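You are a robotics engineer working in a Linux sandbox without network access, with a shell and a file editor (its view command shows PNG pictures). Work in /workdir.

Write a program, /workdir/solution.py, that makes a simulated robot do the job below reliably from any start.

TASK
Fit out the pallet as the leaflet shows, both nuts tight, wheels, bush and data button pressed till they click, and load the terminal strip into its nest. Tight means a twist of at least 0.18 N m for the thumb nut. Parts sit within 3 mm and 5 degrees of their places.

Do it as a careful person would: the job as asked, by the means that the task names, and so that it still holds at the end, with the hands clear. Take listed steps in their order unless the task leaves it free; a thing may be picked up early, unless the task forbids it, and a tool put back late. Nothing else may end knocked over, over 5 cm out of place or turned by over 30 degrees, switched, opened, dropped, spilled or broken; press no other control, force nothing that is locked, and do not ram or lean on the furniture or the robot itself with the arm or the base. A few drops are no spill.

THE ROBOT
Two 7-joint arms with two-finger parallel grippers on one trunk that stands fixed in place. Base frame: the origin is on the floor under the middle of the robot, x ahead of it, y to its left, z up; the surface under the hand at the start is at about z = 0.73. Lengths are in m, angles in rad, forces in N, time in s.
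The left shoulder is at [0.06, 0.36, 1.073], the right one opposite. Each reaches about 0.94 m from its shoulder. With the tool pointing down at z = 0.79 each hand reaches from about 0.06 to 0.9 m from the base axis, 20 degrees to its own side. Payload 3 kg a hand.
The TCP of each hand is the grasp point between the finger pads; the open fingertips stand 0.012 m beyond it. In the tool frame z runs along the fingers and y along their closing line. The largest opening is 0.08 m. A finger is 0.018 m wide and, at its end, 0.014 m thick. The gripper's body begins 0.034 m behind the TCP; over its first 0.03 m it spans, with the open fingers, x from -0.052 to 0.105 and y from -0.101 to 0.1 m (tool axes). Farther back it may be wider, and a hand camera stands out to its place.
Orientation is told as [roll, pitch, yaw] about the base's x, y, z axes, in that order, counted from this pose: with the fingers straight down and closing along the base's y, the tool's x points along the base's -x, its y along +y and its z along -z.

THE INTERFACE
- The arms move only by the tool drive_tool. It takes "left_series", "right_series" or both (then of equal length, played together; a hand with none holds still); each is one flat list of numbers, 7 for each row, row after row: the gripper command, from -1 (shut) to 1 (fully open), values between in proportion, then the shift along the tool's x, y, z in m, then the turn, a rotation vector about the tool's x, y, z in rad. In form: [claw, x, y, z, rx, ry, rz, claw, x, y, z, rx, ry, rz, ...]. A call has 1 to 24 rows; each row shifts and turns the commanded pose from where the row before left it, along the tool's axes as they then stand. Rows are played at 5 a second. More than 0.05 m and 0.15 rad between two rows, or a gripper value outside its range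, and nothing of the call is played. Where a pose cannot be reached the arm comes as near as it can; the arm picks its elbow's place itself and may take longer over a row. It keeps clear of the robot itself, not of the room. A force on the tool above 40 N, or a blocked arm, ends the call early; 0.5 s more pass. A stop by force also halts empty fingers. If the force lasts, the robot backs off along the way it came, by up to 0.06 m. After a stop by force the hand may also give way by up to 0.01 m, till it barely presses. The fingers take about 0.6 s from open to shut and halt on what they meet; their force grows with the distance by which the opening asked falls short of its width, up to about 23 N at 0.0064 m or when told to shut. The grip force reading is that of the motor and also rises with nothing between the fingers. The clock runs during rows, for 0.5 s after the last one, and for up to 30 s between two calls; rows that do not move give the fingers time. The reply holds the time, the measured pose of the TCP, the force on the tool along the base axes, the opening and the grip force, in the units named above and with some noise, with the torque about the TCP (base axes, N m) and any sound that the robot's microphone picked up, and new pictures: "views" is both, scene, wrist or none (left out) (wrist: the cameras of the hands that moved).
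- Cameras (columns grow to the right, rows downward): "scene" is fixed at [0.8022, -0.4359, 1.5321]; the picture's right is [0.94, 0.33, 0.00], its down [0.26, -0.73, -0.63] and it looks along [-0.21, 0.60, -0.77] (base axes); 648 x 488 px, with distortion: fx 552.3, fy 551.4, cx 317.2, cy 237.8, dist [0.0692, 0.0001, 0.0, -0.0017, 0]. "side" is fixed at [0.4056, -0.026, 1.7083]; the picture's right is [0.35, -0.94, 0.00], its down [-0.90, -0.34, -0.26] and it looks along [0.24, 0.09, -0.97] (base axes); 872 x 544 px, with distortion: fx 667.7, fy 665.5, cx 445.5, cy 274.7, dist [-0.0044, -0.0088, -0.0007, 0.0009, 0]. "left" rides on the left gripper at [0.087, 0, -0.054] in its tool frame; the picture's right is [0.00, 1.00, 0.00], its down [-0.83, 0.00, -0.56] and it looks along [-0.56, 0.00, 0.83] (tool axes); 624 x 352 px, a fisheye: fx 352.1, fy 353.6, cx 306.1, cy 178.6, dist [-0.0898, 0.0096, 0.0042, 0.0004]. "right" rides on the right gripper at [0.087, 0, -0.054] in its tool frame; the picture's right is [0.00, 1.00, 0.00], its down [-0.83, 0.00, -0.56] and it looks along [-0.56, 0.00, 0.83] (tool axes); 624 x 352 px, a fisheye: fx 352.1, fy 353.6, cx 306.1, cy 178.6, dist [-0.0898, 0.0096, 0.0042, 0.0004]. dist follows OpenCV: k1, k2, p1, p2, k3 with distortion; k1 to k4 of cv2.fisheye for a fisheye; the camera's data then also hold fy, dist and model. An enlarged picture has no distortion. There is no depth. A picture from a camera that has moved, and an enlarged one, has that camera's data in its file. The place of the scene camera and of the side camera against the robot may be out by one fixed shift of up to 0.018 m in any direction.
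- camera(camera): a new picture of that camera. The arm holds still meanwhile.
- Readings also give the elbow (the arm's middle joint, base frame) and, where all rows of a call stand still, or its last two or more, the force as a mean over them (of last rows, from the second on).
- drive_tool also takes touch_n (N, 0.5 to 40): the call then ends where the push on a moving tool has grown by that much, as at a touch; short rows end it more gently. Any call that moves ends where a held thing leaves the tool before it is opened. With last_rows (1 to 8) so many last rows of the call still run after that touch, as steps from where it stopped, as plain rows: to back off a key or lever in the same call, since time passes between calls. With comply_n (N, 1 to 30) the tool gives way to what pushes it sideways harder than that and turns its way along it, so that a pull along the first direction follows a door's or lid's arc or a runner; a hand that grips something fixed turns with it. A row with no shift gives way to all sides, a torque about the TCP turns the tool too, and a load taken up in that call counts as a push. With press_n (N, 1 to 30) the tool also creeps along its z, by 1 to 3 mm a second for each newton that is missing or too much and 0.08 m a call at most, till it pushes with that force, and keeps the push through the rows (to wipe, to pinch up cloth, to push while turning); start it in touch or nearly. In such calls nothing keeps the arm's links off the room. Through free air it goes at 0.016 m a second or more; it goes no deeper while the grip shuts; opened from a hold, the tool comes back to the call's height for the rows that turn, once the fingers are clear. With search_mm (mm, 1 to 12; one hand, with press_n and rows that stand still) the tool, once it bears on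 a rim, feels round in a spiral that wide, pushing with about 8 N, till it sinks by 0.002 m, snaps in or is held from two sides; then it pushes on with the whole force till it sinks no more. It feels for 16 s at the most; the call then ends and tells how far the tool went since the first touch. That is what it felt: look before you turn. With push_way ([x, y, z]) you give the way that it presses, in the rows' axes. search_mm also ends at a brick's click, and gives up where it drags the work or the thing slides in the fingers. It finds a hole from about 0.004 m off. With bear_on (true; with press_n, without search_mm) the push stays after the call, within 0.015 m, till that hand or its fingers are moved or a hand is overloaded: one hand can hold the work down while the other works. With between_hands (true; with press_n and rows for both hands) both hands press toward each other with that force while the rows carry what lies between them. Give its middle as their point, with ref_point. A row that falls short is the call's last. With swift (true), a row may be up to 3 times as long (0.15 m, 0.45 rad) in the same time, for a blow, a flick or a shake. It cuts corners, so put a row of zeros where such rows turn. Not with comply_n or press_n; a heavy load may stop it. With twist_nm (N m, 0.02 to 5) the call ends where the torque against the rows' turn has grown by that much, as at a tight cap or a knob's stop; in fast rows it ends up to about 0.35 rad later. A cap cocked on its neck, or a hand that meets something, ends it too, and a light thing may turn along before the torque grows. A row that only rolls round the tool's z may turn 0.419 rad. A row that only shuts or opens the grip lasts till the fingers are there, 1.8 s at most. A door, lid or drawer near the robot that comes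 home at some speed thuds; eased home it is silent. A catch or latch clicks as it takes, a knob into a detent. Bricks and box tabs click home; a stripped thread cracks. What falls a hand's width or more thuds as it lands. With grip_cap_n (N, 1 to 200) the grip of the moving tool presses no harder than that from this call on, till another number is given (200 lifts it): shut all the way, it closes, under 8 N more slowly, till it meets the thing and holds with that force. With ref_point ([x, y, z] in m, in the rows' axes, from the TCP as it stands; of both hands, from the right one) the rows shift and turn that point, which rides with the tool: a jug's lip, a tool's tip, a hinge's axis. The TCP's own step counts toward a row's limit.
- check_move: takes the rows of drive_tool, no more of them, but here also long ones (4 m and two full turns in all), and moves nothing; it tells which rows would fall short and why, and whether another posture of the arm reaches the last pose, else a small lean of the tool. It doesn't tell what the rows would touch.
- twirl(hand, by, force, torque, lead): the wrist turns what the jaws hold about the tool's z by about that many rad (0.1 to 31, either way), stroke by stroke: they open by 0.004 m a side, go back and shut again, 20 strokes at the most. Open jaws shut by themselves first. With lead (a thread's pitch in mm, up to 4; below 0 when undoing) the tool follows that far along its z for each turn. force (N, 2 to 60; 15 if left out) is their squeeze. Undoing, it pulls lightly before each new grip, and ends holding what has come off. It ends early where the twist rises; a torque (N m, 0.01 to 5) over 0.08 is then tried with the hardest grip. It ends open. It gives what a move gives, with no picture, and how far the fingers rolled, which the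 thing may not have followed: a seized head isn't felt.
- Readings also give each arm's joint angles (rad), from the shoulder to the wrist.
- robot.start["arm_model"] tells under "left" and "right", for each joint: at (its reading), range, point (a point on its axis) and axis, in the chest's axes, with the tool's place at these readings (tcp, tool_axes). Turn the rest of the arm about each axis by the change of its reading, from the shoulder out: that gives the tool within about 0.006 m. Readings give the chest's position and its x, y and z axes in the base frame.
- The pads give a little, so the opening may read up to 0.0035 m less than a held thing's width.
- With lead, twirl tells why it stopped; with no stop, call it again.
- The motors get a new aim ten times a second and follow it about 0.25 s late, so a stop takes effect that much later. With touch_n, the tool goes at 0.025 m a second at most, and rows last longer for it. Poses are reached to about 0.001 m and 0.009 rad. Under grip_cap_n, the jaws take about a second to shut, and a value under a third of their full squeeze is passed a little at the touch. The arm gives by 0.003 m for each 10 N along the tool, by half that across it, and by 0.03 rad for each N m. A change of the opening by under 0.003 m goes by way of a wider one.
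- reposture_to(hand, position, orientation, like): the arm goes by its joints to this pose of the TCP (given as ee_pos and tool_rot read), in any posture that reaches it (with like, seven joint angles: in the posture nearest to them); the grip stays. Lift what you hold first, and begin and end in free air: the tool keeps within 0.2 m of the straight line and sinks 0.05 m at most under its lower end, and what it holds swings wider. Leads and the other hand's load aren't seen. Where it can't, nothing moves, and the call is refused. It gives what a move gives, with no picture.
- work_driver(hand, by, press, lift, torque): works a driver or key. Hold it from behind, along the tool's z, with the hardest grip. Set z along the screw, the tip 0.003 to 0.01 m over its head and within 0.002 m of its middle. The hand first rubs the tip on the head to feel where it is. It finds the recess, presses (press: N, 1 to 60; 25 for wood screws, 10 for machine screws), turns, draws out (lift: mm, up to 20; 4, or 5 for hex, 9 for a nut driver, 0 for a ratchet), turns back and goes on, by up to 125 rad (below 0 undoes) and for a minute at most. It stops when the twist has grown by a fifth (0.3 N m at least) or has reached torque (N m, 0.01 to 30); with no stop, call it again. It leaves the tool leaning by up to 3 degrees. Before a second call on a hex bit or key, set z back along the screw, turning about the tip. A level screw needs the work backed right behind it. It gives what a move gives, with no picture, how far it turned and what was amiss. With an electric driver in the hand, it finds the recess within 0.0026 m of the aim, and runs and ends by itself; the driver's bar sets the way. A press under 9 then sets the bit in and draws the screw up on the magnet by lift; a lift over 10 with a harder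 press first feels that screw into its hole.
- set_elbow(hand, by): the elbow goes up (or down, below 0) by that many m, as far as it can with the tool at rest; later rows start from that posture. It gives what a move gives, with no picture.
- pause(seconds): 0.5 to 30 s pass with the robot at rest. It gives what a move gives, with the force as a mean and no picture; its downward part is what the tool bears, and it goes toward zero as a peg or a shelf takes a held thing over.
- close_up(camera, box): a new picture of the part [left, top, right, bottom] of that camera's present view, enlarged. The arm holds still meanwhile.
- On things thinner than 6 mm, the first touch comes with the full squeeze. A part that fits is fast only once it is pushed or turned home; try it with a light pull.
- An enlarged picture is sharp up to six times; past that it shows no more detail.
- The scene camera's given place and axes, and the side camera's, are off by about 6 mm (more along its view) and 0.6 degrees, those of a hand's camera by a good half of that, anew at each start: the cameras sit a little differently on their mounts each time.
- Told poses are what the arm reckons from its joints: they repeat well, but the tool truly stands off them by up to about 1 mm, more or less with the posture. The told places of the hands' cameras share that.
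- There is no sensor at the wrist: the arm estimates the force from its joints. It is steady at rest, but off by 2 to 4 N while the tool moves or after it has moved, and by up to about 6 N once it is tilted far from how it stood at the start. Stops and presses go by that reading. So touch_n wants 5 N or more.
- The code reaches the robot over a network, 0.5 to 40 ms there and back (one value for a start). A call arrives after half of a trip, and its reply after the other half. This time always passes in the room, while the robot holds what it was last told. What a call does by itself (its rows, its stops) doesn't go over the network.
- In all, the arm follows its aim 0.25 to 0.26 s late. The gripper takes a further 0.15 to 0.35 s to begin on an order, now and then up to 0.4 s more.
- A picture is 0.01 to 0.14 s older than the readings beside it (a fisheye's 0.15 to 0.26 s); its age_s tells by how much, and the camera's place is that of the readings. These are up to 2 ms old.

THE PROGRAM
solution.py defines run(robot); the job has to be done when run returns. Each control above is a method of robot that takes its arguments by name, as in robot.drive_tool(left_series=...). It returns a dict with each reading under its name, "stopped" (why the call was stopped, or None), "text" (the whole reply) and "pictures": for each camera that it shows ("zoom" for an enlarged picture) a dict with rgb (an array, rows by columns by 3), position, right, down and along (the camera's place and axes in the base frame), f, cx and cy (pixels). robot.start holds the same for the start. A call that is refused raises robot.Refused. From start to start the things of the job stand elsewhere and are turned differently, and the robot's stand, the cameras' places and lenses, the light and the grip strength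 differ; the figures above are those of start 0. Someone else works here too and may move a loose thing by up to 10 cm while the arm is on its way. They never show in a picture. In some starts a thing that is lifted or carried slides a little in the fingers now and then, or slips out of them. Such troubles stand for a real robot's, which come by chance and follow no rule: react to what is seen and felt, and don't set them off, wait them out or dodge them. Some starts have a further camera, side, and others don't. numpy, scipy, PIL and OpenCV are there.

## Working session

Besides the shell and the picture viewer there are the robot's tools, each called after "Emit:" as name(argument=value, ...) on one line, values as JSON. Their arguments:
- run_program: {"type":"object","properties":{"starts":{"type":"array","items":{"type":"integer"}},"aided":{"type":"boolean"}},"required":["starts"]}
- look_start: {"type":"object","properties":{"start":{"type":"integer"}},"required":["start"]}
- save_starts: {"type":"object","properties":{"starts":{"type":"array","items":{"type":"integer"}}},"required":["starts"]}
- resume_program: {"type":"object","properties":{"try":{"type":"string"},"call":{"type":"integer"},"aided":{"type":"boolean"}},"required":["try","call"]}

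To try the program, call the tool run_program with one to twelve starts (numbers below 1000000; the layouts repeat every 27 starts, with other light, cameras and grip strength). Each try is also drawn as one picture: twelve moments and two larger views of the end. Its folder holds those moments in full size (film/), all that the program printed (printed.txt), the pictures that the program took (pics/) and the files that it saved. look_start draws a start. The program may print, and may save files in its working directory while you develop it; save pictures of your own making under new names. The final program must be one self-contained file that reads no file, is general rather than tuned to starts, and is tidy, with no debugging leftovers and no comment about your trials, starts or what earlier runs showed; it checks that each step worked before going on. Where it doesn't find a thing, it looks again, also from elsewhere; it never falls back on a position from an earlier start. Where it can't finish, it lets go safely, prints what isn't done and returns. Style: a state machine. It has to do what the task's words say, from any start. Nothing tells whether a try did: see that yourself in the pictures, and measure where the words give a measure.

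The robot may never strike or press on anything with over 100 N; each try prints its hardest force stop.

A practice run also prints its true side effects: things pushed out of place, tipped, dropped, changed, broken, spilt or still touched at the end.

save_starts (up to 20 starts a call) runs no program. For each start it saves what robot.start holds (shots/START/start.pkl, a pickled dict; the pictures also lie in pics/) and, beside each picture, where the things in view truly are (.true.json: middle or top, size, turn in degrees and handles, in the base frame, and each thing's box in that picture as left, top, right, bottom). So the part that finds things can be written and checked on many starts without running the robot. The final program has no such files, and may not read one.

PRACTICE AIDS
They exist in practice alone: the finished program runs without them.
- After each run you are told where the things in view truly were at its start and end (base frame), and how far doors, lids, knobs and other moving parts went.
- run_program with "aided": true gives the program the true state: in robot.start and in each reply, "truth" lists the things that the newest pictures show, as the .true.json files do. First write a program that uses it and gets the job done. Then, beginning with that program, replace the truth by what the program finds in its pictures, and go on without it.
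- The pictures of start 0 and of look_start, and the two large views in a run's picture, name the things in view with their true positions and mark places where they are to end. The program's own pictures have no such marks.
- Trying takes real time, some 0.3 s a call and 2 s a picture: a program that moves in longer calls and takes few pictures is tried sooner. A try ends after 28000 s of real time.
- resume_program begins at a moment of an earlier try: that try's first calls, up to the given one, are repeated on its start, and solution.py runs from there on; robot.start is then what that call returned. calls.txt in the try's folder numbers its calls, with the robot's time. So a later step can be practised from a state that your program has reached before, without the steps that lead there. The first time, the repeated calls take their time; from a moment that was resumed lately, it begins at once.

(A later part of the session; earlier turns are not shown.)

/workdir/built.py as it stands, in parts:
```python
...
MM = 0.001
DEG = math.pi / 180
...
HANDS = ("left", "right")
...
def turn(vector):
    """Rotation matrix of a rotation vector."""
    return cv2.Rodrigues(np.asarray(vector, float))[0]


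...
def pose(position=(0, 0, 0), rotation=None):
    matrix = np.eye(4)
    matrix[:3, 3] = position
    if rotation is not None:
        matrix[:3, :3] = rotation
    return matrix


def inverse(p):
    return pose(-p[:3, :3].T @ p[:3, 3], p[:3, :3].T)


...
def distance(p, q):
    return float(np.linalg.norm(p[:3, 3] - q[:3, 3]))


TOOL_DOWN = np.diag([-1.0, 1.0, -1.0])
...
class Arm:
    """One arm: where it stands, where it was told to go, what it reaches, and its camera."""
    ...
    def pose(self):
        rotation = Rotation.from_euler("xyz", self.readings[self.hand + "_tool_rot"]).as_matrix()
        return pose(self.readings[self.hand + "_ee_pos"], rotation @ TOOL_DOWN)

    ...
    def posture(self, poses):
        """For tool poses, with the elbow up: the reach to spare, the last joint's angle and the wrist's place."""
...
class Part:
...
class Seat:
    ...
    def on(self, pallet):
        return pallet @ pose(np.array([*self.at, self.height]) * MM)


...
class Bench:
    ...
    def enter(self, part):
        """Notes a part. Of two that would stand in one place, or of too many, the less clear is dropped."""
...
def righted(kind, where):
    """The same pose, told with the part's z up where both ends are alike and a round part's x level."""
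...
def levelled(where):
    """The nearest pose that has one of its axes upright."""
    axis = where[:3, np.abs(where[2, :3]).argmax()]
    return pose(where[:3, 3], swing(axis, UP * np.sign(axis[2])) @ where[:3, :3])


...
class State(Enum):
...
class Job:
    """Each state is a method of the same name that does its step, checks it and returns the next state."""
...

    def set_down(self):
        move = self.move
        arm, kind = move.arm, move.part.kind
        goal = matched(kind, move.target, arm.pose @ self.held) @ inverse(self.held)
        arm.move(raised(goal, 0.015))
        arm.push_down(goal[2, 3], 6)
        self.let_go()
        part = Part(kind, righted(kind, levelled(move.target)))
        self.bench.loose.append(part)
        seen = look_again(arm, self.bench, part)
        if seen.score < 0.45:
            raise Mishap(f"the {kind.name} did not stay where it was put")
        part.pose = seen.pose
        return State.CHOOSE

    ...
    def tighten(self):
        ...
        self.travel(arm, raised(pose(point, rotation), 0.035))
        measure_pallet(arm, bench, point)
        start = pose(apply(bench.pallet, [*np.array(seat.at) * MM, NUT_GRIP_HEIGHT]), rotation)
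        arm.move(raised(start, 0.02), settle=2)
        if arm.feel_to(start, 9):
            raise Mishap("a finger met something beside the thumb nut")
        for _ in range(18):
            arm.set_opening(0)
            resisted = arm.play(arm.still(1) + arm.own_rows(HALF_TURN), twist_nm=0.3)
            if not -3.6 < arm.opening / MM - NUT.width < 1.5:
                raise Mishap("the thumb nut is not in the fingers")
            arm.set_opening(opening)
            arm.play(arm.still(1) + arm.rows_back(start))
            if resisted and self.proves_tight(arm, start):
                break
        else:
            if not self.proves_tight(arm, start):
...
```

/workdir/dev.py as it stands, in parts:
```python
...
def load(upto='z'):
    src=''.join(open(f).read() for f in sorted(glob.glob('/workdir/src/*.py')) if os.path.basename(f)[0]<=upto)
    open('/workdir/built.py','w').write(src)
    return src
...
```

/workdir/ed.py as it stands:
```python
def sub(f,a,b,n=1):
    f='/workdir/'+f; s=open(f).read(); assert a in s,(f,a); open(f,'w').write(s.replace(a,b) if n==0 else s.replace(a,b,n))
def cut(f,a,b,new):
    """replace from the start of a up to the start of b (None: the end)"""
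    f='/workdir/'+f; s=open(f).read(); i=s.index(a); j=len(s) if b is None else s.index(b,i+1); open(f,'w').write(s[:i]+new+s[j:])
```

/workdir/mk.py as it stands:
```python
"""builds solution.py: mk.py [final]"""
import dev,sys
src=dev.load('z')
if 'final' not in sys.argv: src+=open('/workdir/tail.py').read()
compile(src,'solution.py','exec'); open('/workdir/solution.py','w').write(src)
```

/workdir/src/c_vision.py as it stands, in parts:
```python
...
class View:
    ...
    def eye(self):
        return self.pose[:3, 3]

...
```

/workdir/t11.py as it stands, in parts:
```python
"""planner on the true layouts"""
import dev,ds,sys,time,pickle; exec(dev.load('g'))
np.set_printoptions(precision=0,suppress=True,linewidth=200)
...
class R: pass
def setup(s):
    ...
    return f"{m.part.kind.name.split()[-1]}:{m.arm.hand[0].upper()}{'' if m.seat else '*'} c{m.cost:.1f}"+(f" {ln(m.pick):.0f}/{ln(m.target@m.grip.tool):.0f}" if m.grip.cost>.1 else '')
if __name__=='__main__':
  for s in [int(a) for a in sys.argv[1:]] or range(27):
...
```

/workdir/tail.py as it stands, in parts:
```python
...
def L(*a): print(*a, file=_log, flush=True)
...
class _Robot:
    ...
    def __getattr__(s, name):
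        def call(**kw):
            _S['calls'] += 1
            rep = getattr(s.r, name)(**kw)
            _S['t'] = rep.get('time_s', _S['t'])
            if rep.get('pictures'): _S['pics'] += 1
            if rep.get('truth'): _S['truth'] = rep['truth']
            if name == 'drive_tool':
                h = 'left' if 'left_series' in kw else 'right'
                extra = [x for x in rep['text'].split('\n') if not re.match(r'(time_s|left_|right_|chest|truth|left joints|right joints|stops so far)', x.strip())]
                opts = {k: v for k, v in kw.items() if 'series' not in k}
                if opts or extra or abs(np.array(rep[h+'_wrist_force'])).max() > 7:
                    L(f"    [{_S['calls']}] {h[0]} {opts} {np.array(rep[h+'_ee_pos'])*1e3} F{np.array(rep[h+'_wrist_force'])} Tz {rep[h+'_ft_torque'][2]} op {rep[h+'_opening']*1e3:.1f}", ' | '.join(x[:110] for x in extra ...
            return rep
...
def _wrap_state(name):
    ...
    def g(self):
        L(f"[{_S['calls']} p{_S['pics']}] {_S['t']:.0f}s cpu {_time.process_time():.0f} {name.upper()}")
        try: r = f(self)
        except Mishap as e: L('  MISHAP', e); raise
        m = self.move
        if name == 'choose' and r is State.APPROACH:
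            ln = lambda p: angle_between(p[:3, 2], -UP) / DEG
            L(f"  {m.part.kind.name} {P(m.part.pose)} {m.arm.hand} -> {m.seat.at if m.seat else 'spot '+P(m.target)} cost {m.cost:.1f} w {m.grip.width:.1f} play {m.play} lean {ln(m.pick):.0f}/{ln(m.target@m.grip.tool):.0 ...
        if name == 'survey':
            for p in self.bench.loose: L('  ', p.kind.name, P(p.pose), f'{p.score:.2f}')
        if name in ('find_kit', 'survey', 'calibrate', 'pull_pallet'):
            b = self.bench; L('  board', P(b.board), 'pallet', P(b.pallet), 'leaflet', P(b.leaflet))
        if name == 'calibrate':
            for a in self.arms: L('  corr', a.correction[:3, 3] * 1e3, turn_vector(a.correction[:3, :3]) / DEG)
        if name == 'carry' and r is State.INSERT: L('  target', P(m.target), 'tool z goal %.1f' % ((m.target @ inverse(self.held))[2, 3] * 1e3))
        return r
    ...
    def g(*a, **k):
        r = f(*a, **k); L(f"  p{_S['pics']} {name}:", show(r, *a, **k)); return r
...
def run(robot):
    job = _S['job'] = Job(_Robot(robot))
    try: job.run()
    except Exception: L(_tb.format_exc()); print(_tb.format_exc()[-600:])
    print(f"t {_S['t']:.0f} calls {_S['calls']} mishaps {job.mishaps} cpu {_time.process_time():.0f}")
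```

Emit:
run_program(starts=[0,1,2,4])

```text
start 0: the program ran to its end; ended at 0 s after 0 calls; force stops 0; side effects: none; picture: runs/021_start0/film.png
truly, at the start (base frame, m): steel dowel middle [0.63, 0.145, 0.758], turned -90.0 degrees; steel dowel middle [0.695, 0.145, 0.758], turned -90.0 degrees; nest block middle [0.78, 0.215, 0.748], turned -90.0 degrees; sensor flag middle [0.7, -0.13, 0.757], turned -90.0 degrees; terminal strip middle [0.77, -0.144, 0.748], turned -17.0 degrees; corner wheel middle [0.867, 0.344, 0.736], turned 55.0 degrees; corner wheel middle [0.694, 0.405, 0.736], turned -44.0 degrees; corner wheel middle [0.607, 0.403, 0.736], turned 102.0 degrees; corner wheel middle [0.562, 0.181, 0.742], turned 148.0 degrees; thumb nut middle [0.659, -0.153, 0.747], turned 78.0 degrees; thumb nut middle [0.554, -0.008, 0.738], turned 100.0 degrees; index bush middle [0.622, -0.051, 0.75], turned 171.0 degrees; data button middle [0.604, -0.204, 0.75], turned 3.0 degrees; blue hose plug middle [0.682, -0.424, 0.747], turned -112.0 degrees; red hose plug middle [0.727, -0.424, 0.747], turned -112.0 degrees; pallet kit board middle [0.7, 0.01, 0.741], turned -90.0 degrees
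truly, at the end (base frame, m): steel dowel middle [0.63, 0.145, 0.758], turned -90.0 degrees; steel dowel middle [0.695, 0.145, 0.758], turned -90.0 degrees; nest block middle [0.78, 0.215, 0.748], turned -90.0 degrees; sensor flag middle [0.7, -0.13, 0.757], turned -90.0 degrees; terminal strip middle [0.77, -0.144, 0.748], turned -17.0 degrees; corner wheel middle [0.867, 0.344, 0.736], turned 55.0 degrees; corner wheel middle [0.694, 0.405, 0.736], turned -44.0 degrees; corner wheel middle [0.607, 0.403, 0.736], turned 102.0 degrees; corner wheel middle [0.562, 0.181, 0.742], turned 148.0 degrees; thumb nut middle [0.659, -0.153, 0.747], turned 78.0 degrees; thumb nut middle [0.554, -0.008, 0.738], turned 100.0 degrees; index bush middle [0.622, -0.051, 0.75], turned 171.0 degrees; data button middle [0.604, -0.204, 0.75], turned 3.0 degrees; blue hose plug middle [0.682, -0.424, 0.747], turned -112.0 degrees; red hose plug middle [0.727, -0.424, 0.747], turned -112.0 degrees; pallet kit board middle [0.7, 0.01, 0.741], turned -90.0 degrees
el(arm, pose(eye - TOOL_DOWN @ arm.mount[:3, 3], TOOL_DOWN))
    ~~~~~~~~~~~^^^^^^^^^^^^^^^^^^^^^^^^^^^^^^^^^^^^^^^^^^^^^^^^^^^^^^^^^^
  File "solution.py", line 1538, in travel
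    self.park(other)
    ~~~~~~~~~^^^^^^^
  File "solution.py", line 1532, in park
    arm.move(*route(arm, arm.home, self.bench.terrain()))
              ~~~~~^^^^^^^^^^^^^^^^^^^^^^^^^^^^^^^^^^^^^
  File "solution.py", line 1370, in route
    return waypoints[lifts[0] < MM:] + [goal] * int(lifts[-1] > 0)
           ~~~~~~~~~^^^^^^^^^^^^^^^^
TypeError: slice indices must be integers or None or have an __index__ method

t 0 calls 0 mishaps 0 cpu 0

start 1: the program ran to its end; ended at 0 s after 0 calls; force stops 0; side effects: none; picture: runs/021_start1/film.png
truly, at the start (base frame, m): steel dowel middle [0.63, 0.195, 0.758], turned -90.0 degrees; steel dowel middle [0.695, 0.195, 0.758], turned -90.0 degrees; nest block middle [0.782, 0.377, 0.747], turned -74.0 degrees; sensor flag middle [0.7, -0.08, 0.757], turned -90.0 degrees; terminal strip middle [0.602, 0.154, 0.748], turned -1.0 degrees; corner wheel middle [0.688, 0.41, 0.736], turned 121.0 degrees; corner wheel middle [0.594, 0.289, 0.746], turned -4.0 degrees; corner wheel middle [0.588, 0.423, 0.736], turned -40.0 degrees; corner wheel middle [0.598, -0.021, 0.746], turned -105.0 degrees; thumb nut middle [0.698, -0.172, 0.747], turned -88.0 degrees; thumb nut middle [0.611, 0.095, 0.747], turned -120.0 degrees; index bush middle [0.611, 0.05, 0.75], turned -148.0 degrees; data button middle [0.734, -0.074, 0.75], turned 54.0 degrees; blue hose plug middle [0.682, -0.374, 0.747], turned -112.0 degrees; red hose plug middle [0.727, -0.374, 0.747], turned -112.0 degrees; pallet kit board middle [0.7, 0.06, 0.741], turned -90.0 degrees
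truly, at the end (base frame, m): steel dowel middle [0.63, 0.195, 0.758], turned -90.0 degrees; steel dowel middle [0.695, 0.195, 0.758], turned -90.0 degrees; nest block middle [0.782, 0.377, 0.747], turned -74.0 degrees; sensor flag middle [0.7, -0.08, 0.757], turned -90.0 degrees; terminal strip middle [0.602, 0.154, 0.748], turned -1.0 degrees; corner wheel middle [0.688, 0.41, 0.736], turned 121.0 degrees; corner wheel middle [0.594, 0.289, 0.746], turned -4.0 degrees; corner wheel middle [0.588, 0.423, 0.736], turned -40.0 degrees; corner wheel middle [0.598, -0.021, 0.746], turned -105.0 degrees; thumb nut middle [0.698, -0.172, 0.747], turned -88.0 degrees; thumb nut middle [0.611, 0.095, 0.747], turned -120.0 degrees; index bush middle [0.611, 0.05, 0.75], turned -148.0 degrees; data button middle [0.734, -0.074, 0.75], turned 54.0 degrees; blue hose plug middle [0.682, -0.374, 0.747], turned -112.0 degrees; red hose plug middle [0.727, -0.374, 0.747], turned -112.0 degrees; pallet kit board middle [0.7, 0.06, 0.741], turned -90.0 degrees
el(arm, pose(eye - TOOL_DOWN @ arm.mount[:3, 3], TOOL_DOWN))
    ~~~~~~~~~~~^^^^^^^^^^^^^^^^^^^^^^^^^^^^^^^^^^^^^^^^^^^^^^^^^^^^^^^^^^
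  File "solution.py", line 1538, in travel
    self.park(other)
    ~~~~~~~~~^^^^^^^
  File "solution.py", line 1532, in park
    arm.move(*route(arm, arm.home, self.bench.terrain()))
              ~~~~~^^^^^^^^^^^^^^^^^^^^^^^^^^^^^^^^^^^^^
  File "solution.py", line 1370, in route
    return waypoints[lifts[0] < MM:] + [goal] * int(lifts[-1] > 0)
           ~~~~~~~~~^^^^^^^^^^^^^^^^
TypeError: slice indices must be integers or None or have an __index__ method

t 0 calls 0 mishaps 0 cpu 0

start 2: the program ran to its end; ended at 0 s after 0 calls; force stops 0; side effects: none; picture: runs/021_start2/film.png
truly, at the start (base frame, m): steel dowel middle [0.63, 0.245, 0.758], turned -90.0 degrees; steel dowel middle [0.695, 0.245, 0.758], turned -90.0 degrees; nest block middle [0.78, 0.315, 0.748], turned -90.0 degrees; sensor flag middle [0.7, -0.03, 0.757], turned -90.0 degrees; terminal strip middle [0.79, -0.159, 0.748], turned 130.0 degrees; corner wheel middle [0.602, 0.176, 0.746], turned -2.0 degrees; corner wheel middle [0.632, 0.04, 0.746], turned 122.0 degrees; corner wheel middle [0.858, 0.358, 0.736], turned 80.0 degrees; corner wheel middle [0.716, 0.381, 0.746], turned 60.0 degrees; thumb nut middle [0.616, 0.113, 0.747], turned 8.0 degrees; thumb nut middle [0.624, -0.157, 0.747], turned 41.0 degrees; index bush middle [0.703, -0.255, 0.739], turned -7.0 degrees; data button middle [0.575, 0.067, 0.75], turned 98.0 degrees; pallet kit board middle [0.7, 0.11, 0.741], turned -90.0 degrees; pallet plate middle [0.74, 0.11, 0.763], turned -90.0 degrees; blue hose plug middle [0.682, -0.324, 0.747], turned -112.0 degrees
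truly, at the end (base frame, m): steel dowel middle [0.63, 0.245, 0.758], turned -90.0 degrees; steel dowel middle [0.695, 0.245, 0.758], turned -90.0 degrees; nest block middle [0.78, 0.315, 0.748], turned -90.0 degrees; sensor flag middle [0.7, -0.03, 0.757], turned -90.0 degrees; terminal strip middle [0.79, -0.159, 0.748], turned 130.0 degrees; corner wheel middle [0.602, 0.176, 0.746], turned -2.0 degrees; corner wheel middle [0.632, 0.04, 0.746], turned 122.0 degrees; corner wheel middle [0.858, 0.358, 0.736], turned 80.0 degrees; corner wheel middle [0.716, 0.381, 0.746], turned 60.0 degrees; thumb nut middle [0.616, 0.113, 0.747], turned 8.0 degrees; thumb nut middle [0.624, -0.157, 0.747], turned 41.0 degrees; index bush middle [0.703, -0.255, 0.739], turned -7.0 degrees; data button middle [0.575, 0.067, 0.75], turned 98.0 degrees; pallet kit board middle [0.7, 0.11, 0.741], turned -90.0 degrees; pallet plate middle [0.74, 0.11, 0.763], turned -90.0 degrees; blue hose plug middle [0.682, -0.324, 0.747], turned -112.0 degrees
el(arm, pose(eye - TOOL_DOWN @ arm.mount[:3, 3], TOOL_DOWN))
    ~~~~~~~~~~~^^^^^^^^^^^^^^^^^^^^^^^^^^^^^^^^^^^^^^^^^^^^^^^^^^^^^^^^^^
  File "solution.py", line 1538, in travel
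    self.park(other)
    ~~~~~~~~~^^^^^^^
  File "solution.py", line 1532, in park
    arm.move(*route(arm, arm.home, self.bench.terrain()))
              ~~~~~^^^^^^^^^^^^^^^^^^^^^^^^^^^^^^^^^^^^^
  File "solution.py", line 1370, in route
    return waypoints[lifts[0] < MM:] + [goal] * int(lifts[-1] > 0)
           ~~~~~~~~~^^^^^^^^^^^^^^^^
TypeError: slice indices must be integers or None or have an __index__ method

t 0 calls 0 mishaps 0 cpu 0

start 4: the program ran to its end; ended at 0 s after 0 calls; force stops 0; side effects: none; picture: runs/021_start4/film.png
truly, at the start (base frame, m): steel dowel middle [0.73, 0.195, 0.758], turned -90.0 degrees; steel dowel middle [0.795, 0.195, 0.758], turned -90.0 degrees; nest block middle [0.82, 0.296, 0.748], turned 98.0 degrees; sensor flag middle [0.8, -0.08, 0.757], turned -90.0 degrees; terminal strip middle [0.866, -0.148, 0.748], turned 144.0 degrees; corner wheel middle [0.679, 0.333, 0.746], turned 98.0 degrees; corner wheel middle [0.674, 0.379, 0.742], turned 146.0 degrees; corner wheel middle [0.694, 0.101, 0.746], turned 179.0 degrees; corner wheel middle [0.653, 0.149, 0.736], turned 178.0 degrees; thumb nut middle [0.85, -0.232, 0.747], turned -142.0 degrees; thumb nut middle [0.703, -0.205, 0.747], turned -142.0 degrees; index bush middle [0.656, -0.062, 0.74], turned 80.0 degrees; data button middle [0.755, -0.277, 0.74], turned 116.0 degrees; blue hose plug middle [0.782, -0.374, 0.747], turned -112.0 degrees; red hose plug middle [0.827, -0.374, 0.747], turned -112.0 degrees; pallet kit board middle [0.8, 0.06, 0.741], turned -90.0 degrees
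truly, at the end (base frame, m): steel dowel middle [0.73, 0.195, 0.758], turned -90.0 degrees; steel dowel middle [0.795, 0.195, 0.758], turned -90.0 degrees; nest block middle [0.82, 0.296, 0.748], turned 98.0 degrees; sensor flag middle [0.8, -0.08, 0.757], turned -90.0 degrees; terminal strip middle [0.866, -0.148, 0.748], turned 144.0 degrees; corner wheel middle [0.679, 0.333, 0.746], turned 98.0 degrees; corner wheel middle [0.674, 0.379, 0.742], turned 146.0 degrees; corner wheel middle [0.694, 0.101, 0.746], turned 179.0 degrees; corner wheel middle [0.653, 0.149, 0.736], turned 178.0 degrees; thumb nut middle [0.85, -0.232, 0.747], turned -142.0 degrees; thumb nut middle [0.703, -0.205, 0.747], turned -142.0 degrees; index bush middle [0.656, -0.062, 0.74], turned 80.0 degrees; data button middle [0.755, -0.277, 0.74], turned 116.0 degrees; blue hose plug middle [0.782, -0.374, 0.747], turned -112.0 degrees; red hose plug middle [0.827, -0.374, 0.747], turned -112.0 degrees; pallet kit board middle [0.8, 0.06, 0.741], turned -90.0 degrees
el(arm, pose(eye - TOOL_DOWN @ arm.mount[:3, 3], TOOL_DOWN))
    ~~~~~~~~~~~^^^^^^^^^^^^^^^^^^^^^^^^^^^^^^^^^^^^^^^^^^^^^^^^^^^^^^^^^^
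  File "solution.py", line 1538, in travel
    self.park(other)
    ~~~~~~~~~^^^^^^^
  File "solution.py", line 1532, in park
    arm.move(*route(arm, arm.home, self.bench.terrain()))
              ~~~~~^^^^^^^^^^^^^^^^^^^^^^^^^^^^^^^^^^^^^
  File "solution.py", line 1370, in route
    return waypoints[lifts[0] < MM:] + [goal] * int(lifts[-1] > 0)
           ~~~~~~~~~^^^^^^^^^^^^^^^^
TypeError: slice indices must be integers or None or have an __index__ method

t 0 calls 0 mishaps 0 cpu 0
```

```bash
cd /workdir && python - <<'E'
from ed import *
sub('src/g_planning.py','waypoints[lifts[0] < MM:]','waypoints[int(lifts[0] < MM):]')
sub('tail.py',"    except Exception: L(_tb.format_exc()); print(_tb.format_exc()[-600:])","    except Exception: L(_tb.format_exc()); raise")
E
cat > mock.py <<'E'
"""a crude stand-in for the robot, with perception replaced by the truth: tests the flow of the state machine"""
import sys,pickle,time
exec(open('t11.py').read().split("if __name__")[0].replace("dev.load('g')","dev.load('z')"))
import random
class Refused(Exception): pass
class Mock:
    Refused=Refused
    def __init__(s,n,trouble=0):
        s.start=pickle.load(open(f'shots/{n}/start.pkl','rb')); s.arms,s.world,_,_=setup(n); s.t=0; s.n=0; s.trouble=trouble; s.rng=random.Random(n)
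        s.pose={a.hand:a.pose for a in s.arms}; s.open={h:.08 for h in HANDS}; s.turned=0; s.job=None; s.minspare=1; s.held={}
    def reply(s,stopped=None,text=''):
        r={'stopped':stopped,'text':text,'time_s':s.t}
        for h in HANDS:
            r[h+'_ee_pos']=s.pose[h][:3,3].tolist(); r[h+'_tool_rot']=Rotation.from_matrix(s.pose[h][:3,:3]@TOOL_DOWN).as_euler('xyz').tolist(); r[h+'_opening']=s.open[h]; r[h+'_ft_torque']=[0,0,.2]
        return r
    def drive_tool(s,**kw):
        s.n+=1; stopped=None; text=''; state=s.job.now
        for a in s.arms:
            h=a.hand
            if h+'_series' not in kw: continue
            rows=np.array(kw[h+'_series']).reshape(-1,7); assert 1<=len(rows)<=24; s.t+=.5+.2*len(rows)
            for r in rows:
                assert np.linalg.norm(r[1:4])<=.05 and (np.linalg.norm(r[4:])<=.15 or (abs(r[6])<=.419 and r[4]==r[5]==0)),(state,r)
                s.pose[h]=s.pose[h]@pose(r[1:4],turn(r[4:])); sp,roll,_=a.posture(s.pose[h][None])
                if sp[0]<.004 or not a.roll_range[0]+.1<roll[0]<a.roll_range[1]-.1: print('   reach',state,h,s.pose[h][:3,3]*1e3,sp*1e3,roll/DEG)
                w=(r[0]+1)*.04
                if w<.001 and s.open[h]>w:
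                    if state=='grasp' and h not in s.held:
                        m=s.job.move; s.open[h]=m.grip.width*MM-.001; p=min(s.world.loose,key=lambda p:distance(p.pose,m.part.pose)); s.held[h]=(p,inverse(m.grip.tool)); s.world.loose.remove(p)
                    elif state=='tighten': s.open[h]=.025
                    elif state=='pull_pallet': s.open[h]=.0078
                elif w>.001:
                    s.open[h]=w
                    if h in s.held:
                        p,rel=s.held.pop(h); p.pose=righted(p.kind,levelled(s.pose[h]@rel))
                        if state!='insert': s.world.loose.append(p)
            if 'touch_n' in kw and state in('insert','set_down'):
                m=s.job.move; z=(m.target@inverse(s.job.held))[2,3]
                if s.rng.random()<s.trouble and state=='insert': z+=m.part.kind.travel*MM
                elif m.part.kind.clicks: text='heard: snap'
                s.pose[h][2,3]=z; stopped='as much as was asked'
            if 'twist_nm' in kw:
                s.turned+=1
                if s.turned>12: stopped='the amount asked'; s.turned=0 if kw['twist_nm']>.35 else s.turned
            if h in s.held and state=='carry' and s.rng.random()<s.trouble:
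                s.world.loose.append(s.held.pop(h)[0]); s.open[h]=0; stopped='a held thing left'
        return s.reply(stopped,text)
class FakeView:
    screens=[]
def test(n,trouble):
    m=Mock(n,trouble); w=m.world; g=globals(); R=m.rng
    Arm.overview=lambda s:FakeView(); Arm.close_up=lambda s,*a:FakeView()
    g.update(find_board=lambda v:w.board,find_pallet=lambda v,b:m.job.bench.pallet if m.job.bench.pallet is not None else w.pallet,find_leaflet=lambda v,b:w.leaflet,fit=lambda sh,st,*a,**k:(st,1),calibrate=lambda v,s,p:(np.eye(4),p),agreement=lambda *a:1,
      search_holders=lambda *a:None,search_table=lambda a,b,*r,**k:[b.enter(Part(p.kind,p.pose.copy())) for p in w.loose],look_again=lambda a,b,p:Part(p.kind,p.pose,float(R.random()>trouble/2)),measure_pallet=lambda *a:FakeView(),
      measure_held=lambda a,k,h:h if R.random()>trouble/2 else None,measure_seated=lambda v,b,s:Part(s.kind,s.on(b.pallet)))
    job=m.job=Job(m)
    for st in State:
        if st is not State.END:
            def mk(name,f):
                def h(): job.now=name; return f()
                return h
            setattr(job,st.name.lower(),mk(st.name.lower(),getattr(job,st.name.lower())))
    t0=time.time(); job.run(); print(n,f'sim {m.t:.0f}s calls {m.n} cpu {time.time()-t0:.0f}s',flush=True)
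if __name__=='__main__':
    for n in [int(a) for a in sys.argv[2:]] or range(27): test(n,float(sys.argv[1]))
E
python mock.py 0 0 4 2>&1 | tail -30; python mk.py
```

```text
The pallet is fitted out.
0 sim 442s calls 216 cpu 3s
The pallet is fitted out.
4 sim 483s calls 239 cpu 3s
```

Emit:
run_program(starts=[0])

```text
start 0: the program ran to its end; ended at 611 s after 370 calls; force stops 0; side effects: none; picture: runs/022_start0/film.png
truly, at the start (base frame, m): steel dowel middle [0.63, 0.145, 0.758], turned -90.0 degrees; steel dowel middle [0.695, 0.145, 0.758], turned -90.0 degrees; nest block middle [0.78, 0.215, 0.748], turned -90.0 degrees; sensor flag middle [0.7, -0.13, 0.757], turned -90.0 degrees; terminal strip middle [0.77, -0.144, 0.748], turned -17.0 degrees; corner wheel middle [0.867, 0.344, 0.736], turned 55.0 degrees; corner wheel middle [0.694, 0.405, 0.736], turned -44.0 degrees; corner wheel middle [0.607, 0.403, 0.736], turned 102.0 degrees; corner wheel middle [0.562, 0.181, 0.742], turned 148.0 degrees; thumb nut middle [0.659, -0.153, 0.747], turned 78.0 degrees; thumb nut middle [0.554, -0.008, 0.738], turned 100.0 degrees; index bush middle [0.622, -0.051, 0.75], turned 171.0 degrees; data button middle [0.604, -0.204, 0.75], turned 3.0 degrees; blue hose plug middle [0.682, -0.424, 0.747], turned -112.0 degrees; red hose plug middle [0.727, -0.424, 0.747], turned -112.0 degrees; pallet kit board middle [0.7, 0.01, 0.741], turned -90.0 degrees
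truly, at the end (base frame, m): steel dowel middle [0.759, 0.04, 0.766], turned -101.0 degrees; steel dowel middle [0.758, -0.02, 0.766], turned -102.0 degrees; nest block middle [0.74, 0.01, 0.766], turned -90.0 degrees; sensor flag middle [0.69, 0.034, 0.765], turned -91.0 degrees; terminal strip middle [0.733, 0.01, 0.776], turned 89.0 degrees; corner wheel middle [0.795, 0.078, 0.766], turned 54.0 degrees; corner wheel middle [0.687, 0.079, 0.766], turned -44.0 degrees; corner wheel middle [0.685, -0.059, 0.766], turned 101.0 degrees; corner wheel middle [0.793, -0.06, 0.766], turned -42.0 degrees; thumb nut middle [0.74, -0.053, 0.781], turned 47.0 degrees; thumb nut middle [0.741, 0.071, 0.781], turned 68.0 degrees; index bush middle [0.691, -0.016, 0.76], turned 172.0 degrees; data button middle [0.789, 0.009, 0.759], turned 17.0 degrees; blue hose plug middle [0.682, -0.424, 0.747], turned -112.0 degrees; red hose plug middle [0.727, -0.424, 0.747], turned -112.0 degrees
The pallet is fitted out.
t 611 calls 370 mishaps 0 cpu 27
```

```bash
cd /workdir; cut -c1-220 runs/022_start0/log.txt | head -150
```

```text
[0 p0] 0s cpu 0 FIND_KIT
  board [696.4  11.3 740. ] tilt 0.0 yaw 0.3 pallet [737.5  11.7 757. ] tilt 0.0 yaw -0.0 leaflet [837.7  14.2 730. ] tilt 0.0 yaw 0.2
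[3 p1] 4s cpu 1 CALIBRATE
  board [696.4  11.3 740. ] tilt 0.0 yaw 0.3 pallet [739.9   9.7 757. ] tilt 0.1 yaw 0.2 leaflet [837.7  14.2 730. ] tilt 0.0 yaw 0.2
  corr [-1.6  0.4  3.3] [-0.  -0.2 -0. ]
  corr [1.5 1.5 0.9] [ 0.2 -0.1  0.1]
[17 p7] 32s cpu 2 SURVEY
  p12 identify: nest 0.93 [780.2 215.  747.3] tilt 0.0 yaw 0.2 from [780.4 214.2]
  p13 identify: terminal strip 0.82 [ 771.7 -145.2  748.1] tilt 0.1 yaw 73.2 from [ 776.4 -152.8]
  p14 identify: thumb nut 0.65 [ 659.8 -152.6  750.2] tilt 0.0 yaw 0.0 from [ 663.1 -161.8]
  p15 identify: thumb nut 0.84 [555.1  -8.7 739. ] tilt 1.3 yaw -60.6 from [554.1  -4.8]
  p16 identify: data button 0.40 [ 604.6 -199.8  754.4] tilt 5.4 yaw -0.1 from [ 605.1 -204.8]
  p17 identify: bush 0.83 [623.  -51.7 754.7] tilt 0.0 yaw 0.0 from [627.1 -63.8]
  p18 identify: wheel 0.96 [866.2 343.8 735.9] tilt 0.0 yaw 0.0 from [860.1 341.2]
  p19 identify: wheel 0.98 [693.6 404.2 735.8] tilt 0.0 yaw 0.0 from [690.1 401.2]
  p20 identify: wheel 0.95 [561.9 180.9 742.6] tilt 32.3 yaw -90.7 from [559.1 180.2]
  p21 identify: wheel 0.98 [606.4 402.3 735.9] tilt 0.0 yaw 0.0 from [604.1 399.2]
  p23 identify: thumb nut 0.97 [ 658.8 -153.1  750.1] tilt 0.0 yaw 0.0 from [ 661.2 -156.9]
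  p24 identify: data button 0.68 [ 604.5 -204.7  754.5] tilt 0.0 yaw 0.0 from [ 607.2 -211.9]
   wheel [693.6 404.2 735.8] tilt 0.0 yaw 0.0 0.98
   wheel [606.4 402.3 735.9] tilt 0.0 yaw 0.0 0.98
   thumb nut [ 658.8 -153.1  750.1] tilt 0.0 yaw 0.0 0.97
   wheel [866.2 343.8 735.9] tilt 0.0 yaw 0.0 0.96
   wheel [561.9 180.9 742.6] tilt 32.3 yaw -90.7 0.95
   nest [780.2 215.  747.3] tilt 0.0 yaw 0.2 0.93
   dowel [694.9 145.  758.2] tilt 0.0 yaw 0.0 0.89
   thumb nut [555.1  -8.7 739. ] tilt 1.3 yaw -60.6 0.84
   dowel [630.2 144.9 758.2] tilt 0.0 yaw 0.0 0.84
   bush [623.  -51.7 754.7] tilt 0.0 yaw 0.0 0.83
   flag [ 700.9 -129.8  757.2] tilt 0.0 yaw 0.4 0.82
   terminal strip [ 771.7 -145.2  748.1] tilt 0.1 yaw 73.2 0.82
   data button [ 604.5 -204.7  754.5] tilt 0.0 yaw 0.0 0.68
  board [697.5   9.  740. ] tilt 0.0 yaw 0.3 pallet [739.9   9.7 757. ] tilt 0.1 yaw 0.2 leaflet [837.7   9.3 730.1] tilt 0.0 yaw 0.2
[36 p24] 50s cpu 16 CHOOSE
  dowel [630.2 144.9 758.2] tilt 0.0 yaw 0.0 left -> (18.5, 30) cost 0.3 w 8.0 play 5 lean 0/0
[36 p24] 50s cpu 16 APPROACH
  p25 identify: dowel 0.69 [629.9 144.8 758.2] tilt 0.0 yaw 0.0 from [630.2 144.9]
  p25 look_again: 0.69 [-0.2 -0.1  0. ] [0. 0. 0.]
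[38 p25] 56s cpu 17 GRASP
    [40] l {'touch_n': 9} [630.1 145.4 769.9] F[-0.8 -0.4  1.2] Tz 0.01 op 17.8 
[42 p25] 62s cpu 17 CARRY
  p26 measure_held: [1.  0.2 0.3] [-0.2  0.8 -0. ] op 7.2 gf 23.1
  p27 measure_pallet: [740.3   9.8 757.5] tilt 0.1 yaw 0.2 0.84
  target [758.7  39.9 766.5] tilt 0.1 yaw -89.6 tool z goal 778.3
[45 p27] 65s cpu 17 INSERT
    [47] l {'touch_n': 6} [759.5  39.8 787.1] F[-0.6  0.1  1.4] Tz 0.01 op 7.2 stopped in row 4 (left hand): the force on the tool changed by as much as was asked; the commanded pose now li
    [48] l {'touch_n': 12} [759.6  39.5 777.6] F[-6.   2.2 10.3] Tz 0.12 op 7.2 
[50 p27] 73s cpu 17 CHECK
  p28 measure_pallet: [740.3   9.7 757.4] tilt 0.0 yaw 0.2 0.84
  p28 measure_seated: dowel 0.88 [ 0.4  0.1 -1.2] [ 0.1  0.4 -0. ]
[51 p28] 73s cpu 17 CHOOSE
  dowel [694.9 145.  758.2] tilt 0.0 yaw 0.0 left -> (18.5, -30) cost 1.1 w 8.0 play 5 lean 10/10
[51 p28] 73s cpu 17 APPROACH
  p29 look_again: 0.94 [-0.3 -0.   0. ] [0. 0. 0.]
[53 p29] 75s cpu 18 GRASP
    [55] l {'touch_n': 9} [693.7 145.4 770.9] F[-0.4  0.1  2.1] Tz 0.08 op 18.2 
[57 p29] 80s cpu 18 CARRY
  p30 measure_held: [-0.7  0.   0.1] [ 0.4  0.  -0.1] op 7.3 gf 23.0
  p31 measure_pallet: [740.1   9.6 757.5] tilt 0.1 yaw 0.1 1.00
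  target [758.7 -20.4 766.5] tilt 0.1 yaw -105.1 tool z goal 779.4
[60 p31] 83s cpu 18 INSERT
    [62] l {'touch_n': 6} [757.4 -20.1 778.9] F[-1.3 -0.1  2.8] Tz 0.03 op 7.3 stopped in row 6 (left hand): the force on the tool changed by as much as was asked; the commanded pose now li
[64 p31] 90s cpu 18 CHECK
  p32 measure_pallet: [740.2   9.5 757.1] tilt 0.1 yaw 0.2 0.90
  p32 measure_seated: dowel 0.91 [ 0.3 -0.1 -0.8] [ 0.2  0.4 -0. ]
[65 p32] 90s cpu 18 CHOOSE
  nest [780.2 215.  747.3] tilt 0.0 yaw 0.2 left -> (0, 0) cost 3.6 w 56.0 play 5 lean 0/0
[65 p32] 90s cpu 18 APPROACH
  p33 look_again: 0.97 [-0.1 -0.5  0.2] [ 0.  -0.  -0.1]
[67 p33] 93s cpu 18 GRASP
    [69] l {'touch_n': 9} [780.3 254.6 753.9] F[-0.7  0.2  1.6] Tz -0.03 op 66.4 
[71 p33] 99s cpu 18 CARRY
  p34 measure_held: [-0.5  0.  -0.7] [ 0.  -0.2 -0.2] op 55.9 gf 22.6
  p35 measure_pallet: [740.1   9.4 757.5] tilt 0.1 yaw 0.2 0.79
  target [740.1   9.4 766.2] tilt 0.1 yaw 0.2 tool z goal 772.2
[74 p35] 102s cpu 18 INSERT
    [76] l {'touch_n': 6} [739.5  50.5 771.6] F[-1.5  1.   0.5] Tz -0.04 op 55.9 stopped in row 13 (left hand): the force on the tool changed by as much as was asked; the commanded pose now l
[78 p35] 110s cpu 18 CHECK
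  p36 measure_pallet: [740.1   9.8 757.3] tilt 0.0 yaw 0.2 0.79
  p36 measure_seated: nest 0.88 [-0.1  0.  -0.7] [-0.  -0.3  0.1]
[79 p36] 110s cpu 18 CHOOSE
  thumb nut [ 658.8 -153.1  750.1] tilt 0.0 yaw 0.0 right -> (0, -62) cost 0.8 w 26.0 play 5 lean 0/0
[79 p36] 110s cpu 18 APPROACH
  p37 look_again: 0.91 [-0.2 -1.  -0.1] [0. 0. 0.]
[82 p37] 117s cpu 19 GRASP
    [84] r {'touch_n': 9} [ 658.  -153.6  759.2] F[-0.3 -1.3  0.8] Tz 0.1 op 36.7 
[86 p37] 122s cpu 19 CARRY
  p38 measure_held: [-0.1 -0.5  0.4] [-0.   0.9  0. ] op 24.7 gf 23.4
  p39 measure_pallet: [740.2   9.  756.8] tilt 0.0 yaw 0.1 0.85
  target [740.2 -53.  789.8] tilt 0.0 yaw -89.8 tool z goal 798.8
[89 p39] 125s cpu 19 INSERT
    [91] r {'touch_n': 6} [739.3 -52.4 799.2] F[0.3 0.1 0.7] Tz 0.13 op 24.7 stopped in row 5 (right hand): the force on the tool changed by as much as was asked; the commanded pose now l
[93 p39] 131s cpu 19 CHECK
  p40 measure_pallet: [740.2   9.2 756.8] tilt 0.1 yaw 0.1 0.88
  p40 measure_seated: thumb nut 0.95 [ 0.  -0.1 -0.9] [-0.2  0.2 -0. ]
[94 p40] 131s cpu 19 CHOOSE
[94 p40] 131s cpu 19 TIGHTEN
  p41 measure_pallet: [739.3   9.2 757. ] tilt 0.0 yaw 0.1 0.81
    [98] r {'touch_n': 9} [739.1 -52.9 790.4] F[-0.6 -1.6  0.4] Tz 0.07 op 30.7 
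    [99] r {'twist_nm': 0.3} [740.  -52.9 789.9] F[3.1 1.4 1.1] Tz -0.05 op 24.7 
    [101] r {'twist_nm': 0.3} [740.7 -53.4 789.1] F[ 2.5  1.1 -0.6] Tz -0.02 op 24.7 
    [103] r {'twist_nm': 0.3} [740.3 -53.4 789.2] F[ 2.9 -0.1 -0.5] Tz 0.02 op 24.7 
    [105] r {'twist_nm': 0.3} [740.  -52.9 789.4] F[ 1.  -2.7 -1.1] Tz 0.12 op 24.8 
    [107] r {'twist_nm': 0.3} [740.6 -53.2 789.2] F[ 3.6 -0.1  0.8] Tz 0.12 op 24.8 
    [109] r {'twist_nm': 0.3} [740.4 -53.4 789.9] F[ 4.2 -1.4 -0.4] Tz 0.13 op 24.8 
    [111] r {'twist_nm': 0.3} [740.7 -53.4 789.5] F[ 2.9  0.2 -1.1] Tz 0.04 op 24.8 
    [113] r {'twist_nm': 0.3} [740.5 -53.2 789.9] F[ 3.3 -0.6 -1. ] Tz 0.03 op 24.8 
    [115] r {'twist_nm': 0.3} [740.  -53.4 790.1] F[ 2.1 -0.5  1. ] Tz 0.0 op 24.7 
    [117] r {'twist_nm': 0.3} [739.7 -53.2 789.7] F[-2.1 -2.7  1.5] Tz 0.18 op 24.7 
    [119] r {'twist_nm': 0.3} [739.9 -53.4 789.4] F[ 2.5  0.2 -1.4] Tz 0.05 op 24.7 
    [121] r {'twist_nm': 0.3} [740.2 -53.4 789.1] F[-1.6 -2.8 -0.5] Tz 0.08 op 24.7 
    [123] r {'twist_nm': 0.3} [739.4 -53.2 789.3] F[-0.7 -3.4  0.1] Tz -0.03 op 25.0 
    [125] r {'twist_nm': 0.3} [739.4 -52.9 789.4] F[-0.6 -2.4  0. ] Tz 0.15 op 25.2 stopped in row 6 (right hand): the torque grew by the amount asked; the commanded pose is now the measured one
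    [128] r {'twist_nm': 0.4} [739.2 -52.  790. ] F[0.3 0.9 1.3] Tz 0.3 op 24.8 
  p42 measure_pallet: [739.2   8.3 756.7] tilt 0.0 yaw -0.2 0.81
  p42 measure_seated: thumb nut 0.95 [ 0.  -0.1 -0.8] [0.3 0.6 0. ]
[141 p42] 240s cpu 19 CHOOSE
  thumb nut [555.1  -8.7 739. ] tilt 1.3 yaw -60.6 left -> (0, 62) cost 3.6 w 26.0 play 5 lean 1/0
[141 p42] 240s cpu 19 APPROACH
  p43 look_again: 0.95 [-1.2  1.2  0.8] [-0.6  1.1  0. ]
[144 p43] 248s cpu 20 GRASP
    [146] l {'touch_n': 9} [554.3  -7.2 748.6] F[-0.4  0.6  2. ] Tz 0.04 op 35.9 
[148 p43] 254s cpu 20 CARRY
  p44 measure_held: [-0.7  0.1  0.5] [-0.1 -0.   0. ] op 24.7 gf 23.5
  p45 measure_pallet: [740.2   8.9 757.4] tilt 0.0 yaw -0.1 0.82
  target [740.4  70.9 790.4] tilt 0.0 yaw -90.3 tool z goal 799.4
[151 p45] 257s cpu 20 INSERT
    [153] l {'touch_n': 6} [740.   71.1 798.7] F[-0.2 -0.3  1.4] Tz -0.01 op 24.7 stopped in row 5 (left hand): the force on the tool changed by as much as was asked; the commanded pose now li
[155 p45] 263s cpu 20 CHECK
  p46 measure_pallet: [740.1   8.9 757.2] tilt 0.1 yaw -0.1 0.85
  p46 measure_seated: thumb nut 0.93 [-0.1  0.1 -0.9] [0.6 0.2 0. ]
[156 p46] 263s cpu 20 CHOOSE
[156 p46] 263s cpu 20 TIGHTEN
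  p47 measure_pallet: [740.2   8.9 757.4] tilt 0.1 yaw -0.1 0.81
    [160] l {'touch_n': 9} [740.5  71.2 790.2] F[-0.8  0.3  1.2] Tz -0.05 op 30.7 
    [161] l {'twist_nm': 0.3} [740.  71. 790.] F[-0.4  0.2  0.3] Tz 0.06 op 25.0 
    [163] l {'twist_nm': 0.3} [740.   70.8 790.4] F[-1.9  0.8  3.7] Tz -0.09 op 25.0 
    [165] l {'twist_nm': 0.3} [740.2  71.2 790.2] F[-0.7  0.6  3.7] Tz -0.01 op 24.8 
    [167] l {'twist_nm': 0.3} [739.8  70.9 789.5] F[-0.5 -0.3  1.9] Tz -0.03 op 24.7 
    [169] l {'twist_nm': 0.3} [740.1  71.1 789.8] F[ 0.  -0.2  2.3] Tz -0.01 op 24.8 
    [171] l {'twist_nm': 0.3} [739.7  71.  789.9] F[-4.   0.7  0.8] Tz 0.03 op 24.8 
    [173] l {'twist_nm': 0.3} [739.8  71.1 790.2] F[-0.3 -0.1  2.8] Tz -0.11 op 24.8 
    [175] l {'twist_nm': 0.3} [739.8  71.1 790. ] F[-1.3  0.9  0.6] Tz 0.02 op 24.8 
    [177] l {'twist_nm': 0.3} [739.8  71.1 790.1] F[-2.5  1.8  3.1] Tz 0.06 op 24.8 
    [179] l {'twist_nm': 0.3} [739.4  71.1 790.2] F[-4.6 -1.3  1.2] Tz -0.08 op 24.7 
    [181] l {'twist_nm': 0.3} [740.1  71.2 790.1] F[-0.9 -0.9  1.3] Tz -0.06 op 24.7 
    [183] l {'twist_nm': 0.3} [739.5  71.  790.5] F[-4.9  0.7  5.1] Tz 0.06 op 24.7 
    [185] l {'twist_nm': 0.3} [739.8  71.7 790.3] F[ 1.1 -3.3  1.3] Tz 0.03 op 25.4 stopped in row 7 (left hand): the torque grew by the amount asked; the commanded pose is now the measured one
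    [188] l {'twist_nm': 0.4} [740.6  70.6 790.8] F[-1.   0.3  0.9] Tz 0.15 op 25.4 
    [200] l {'twist_nm': 0.3} [740.1  71.5 789.8] F[-1.3  0.3  2.1] Tz -0.02 op 25.0 stopped in row 9 (left hand): the torque grew by the amount asked; the commanded pose is now the measured one
```

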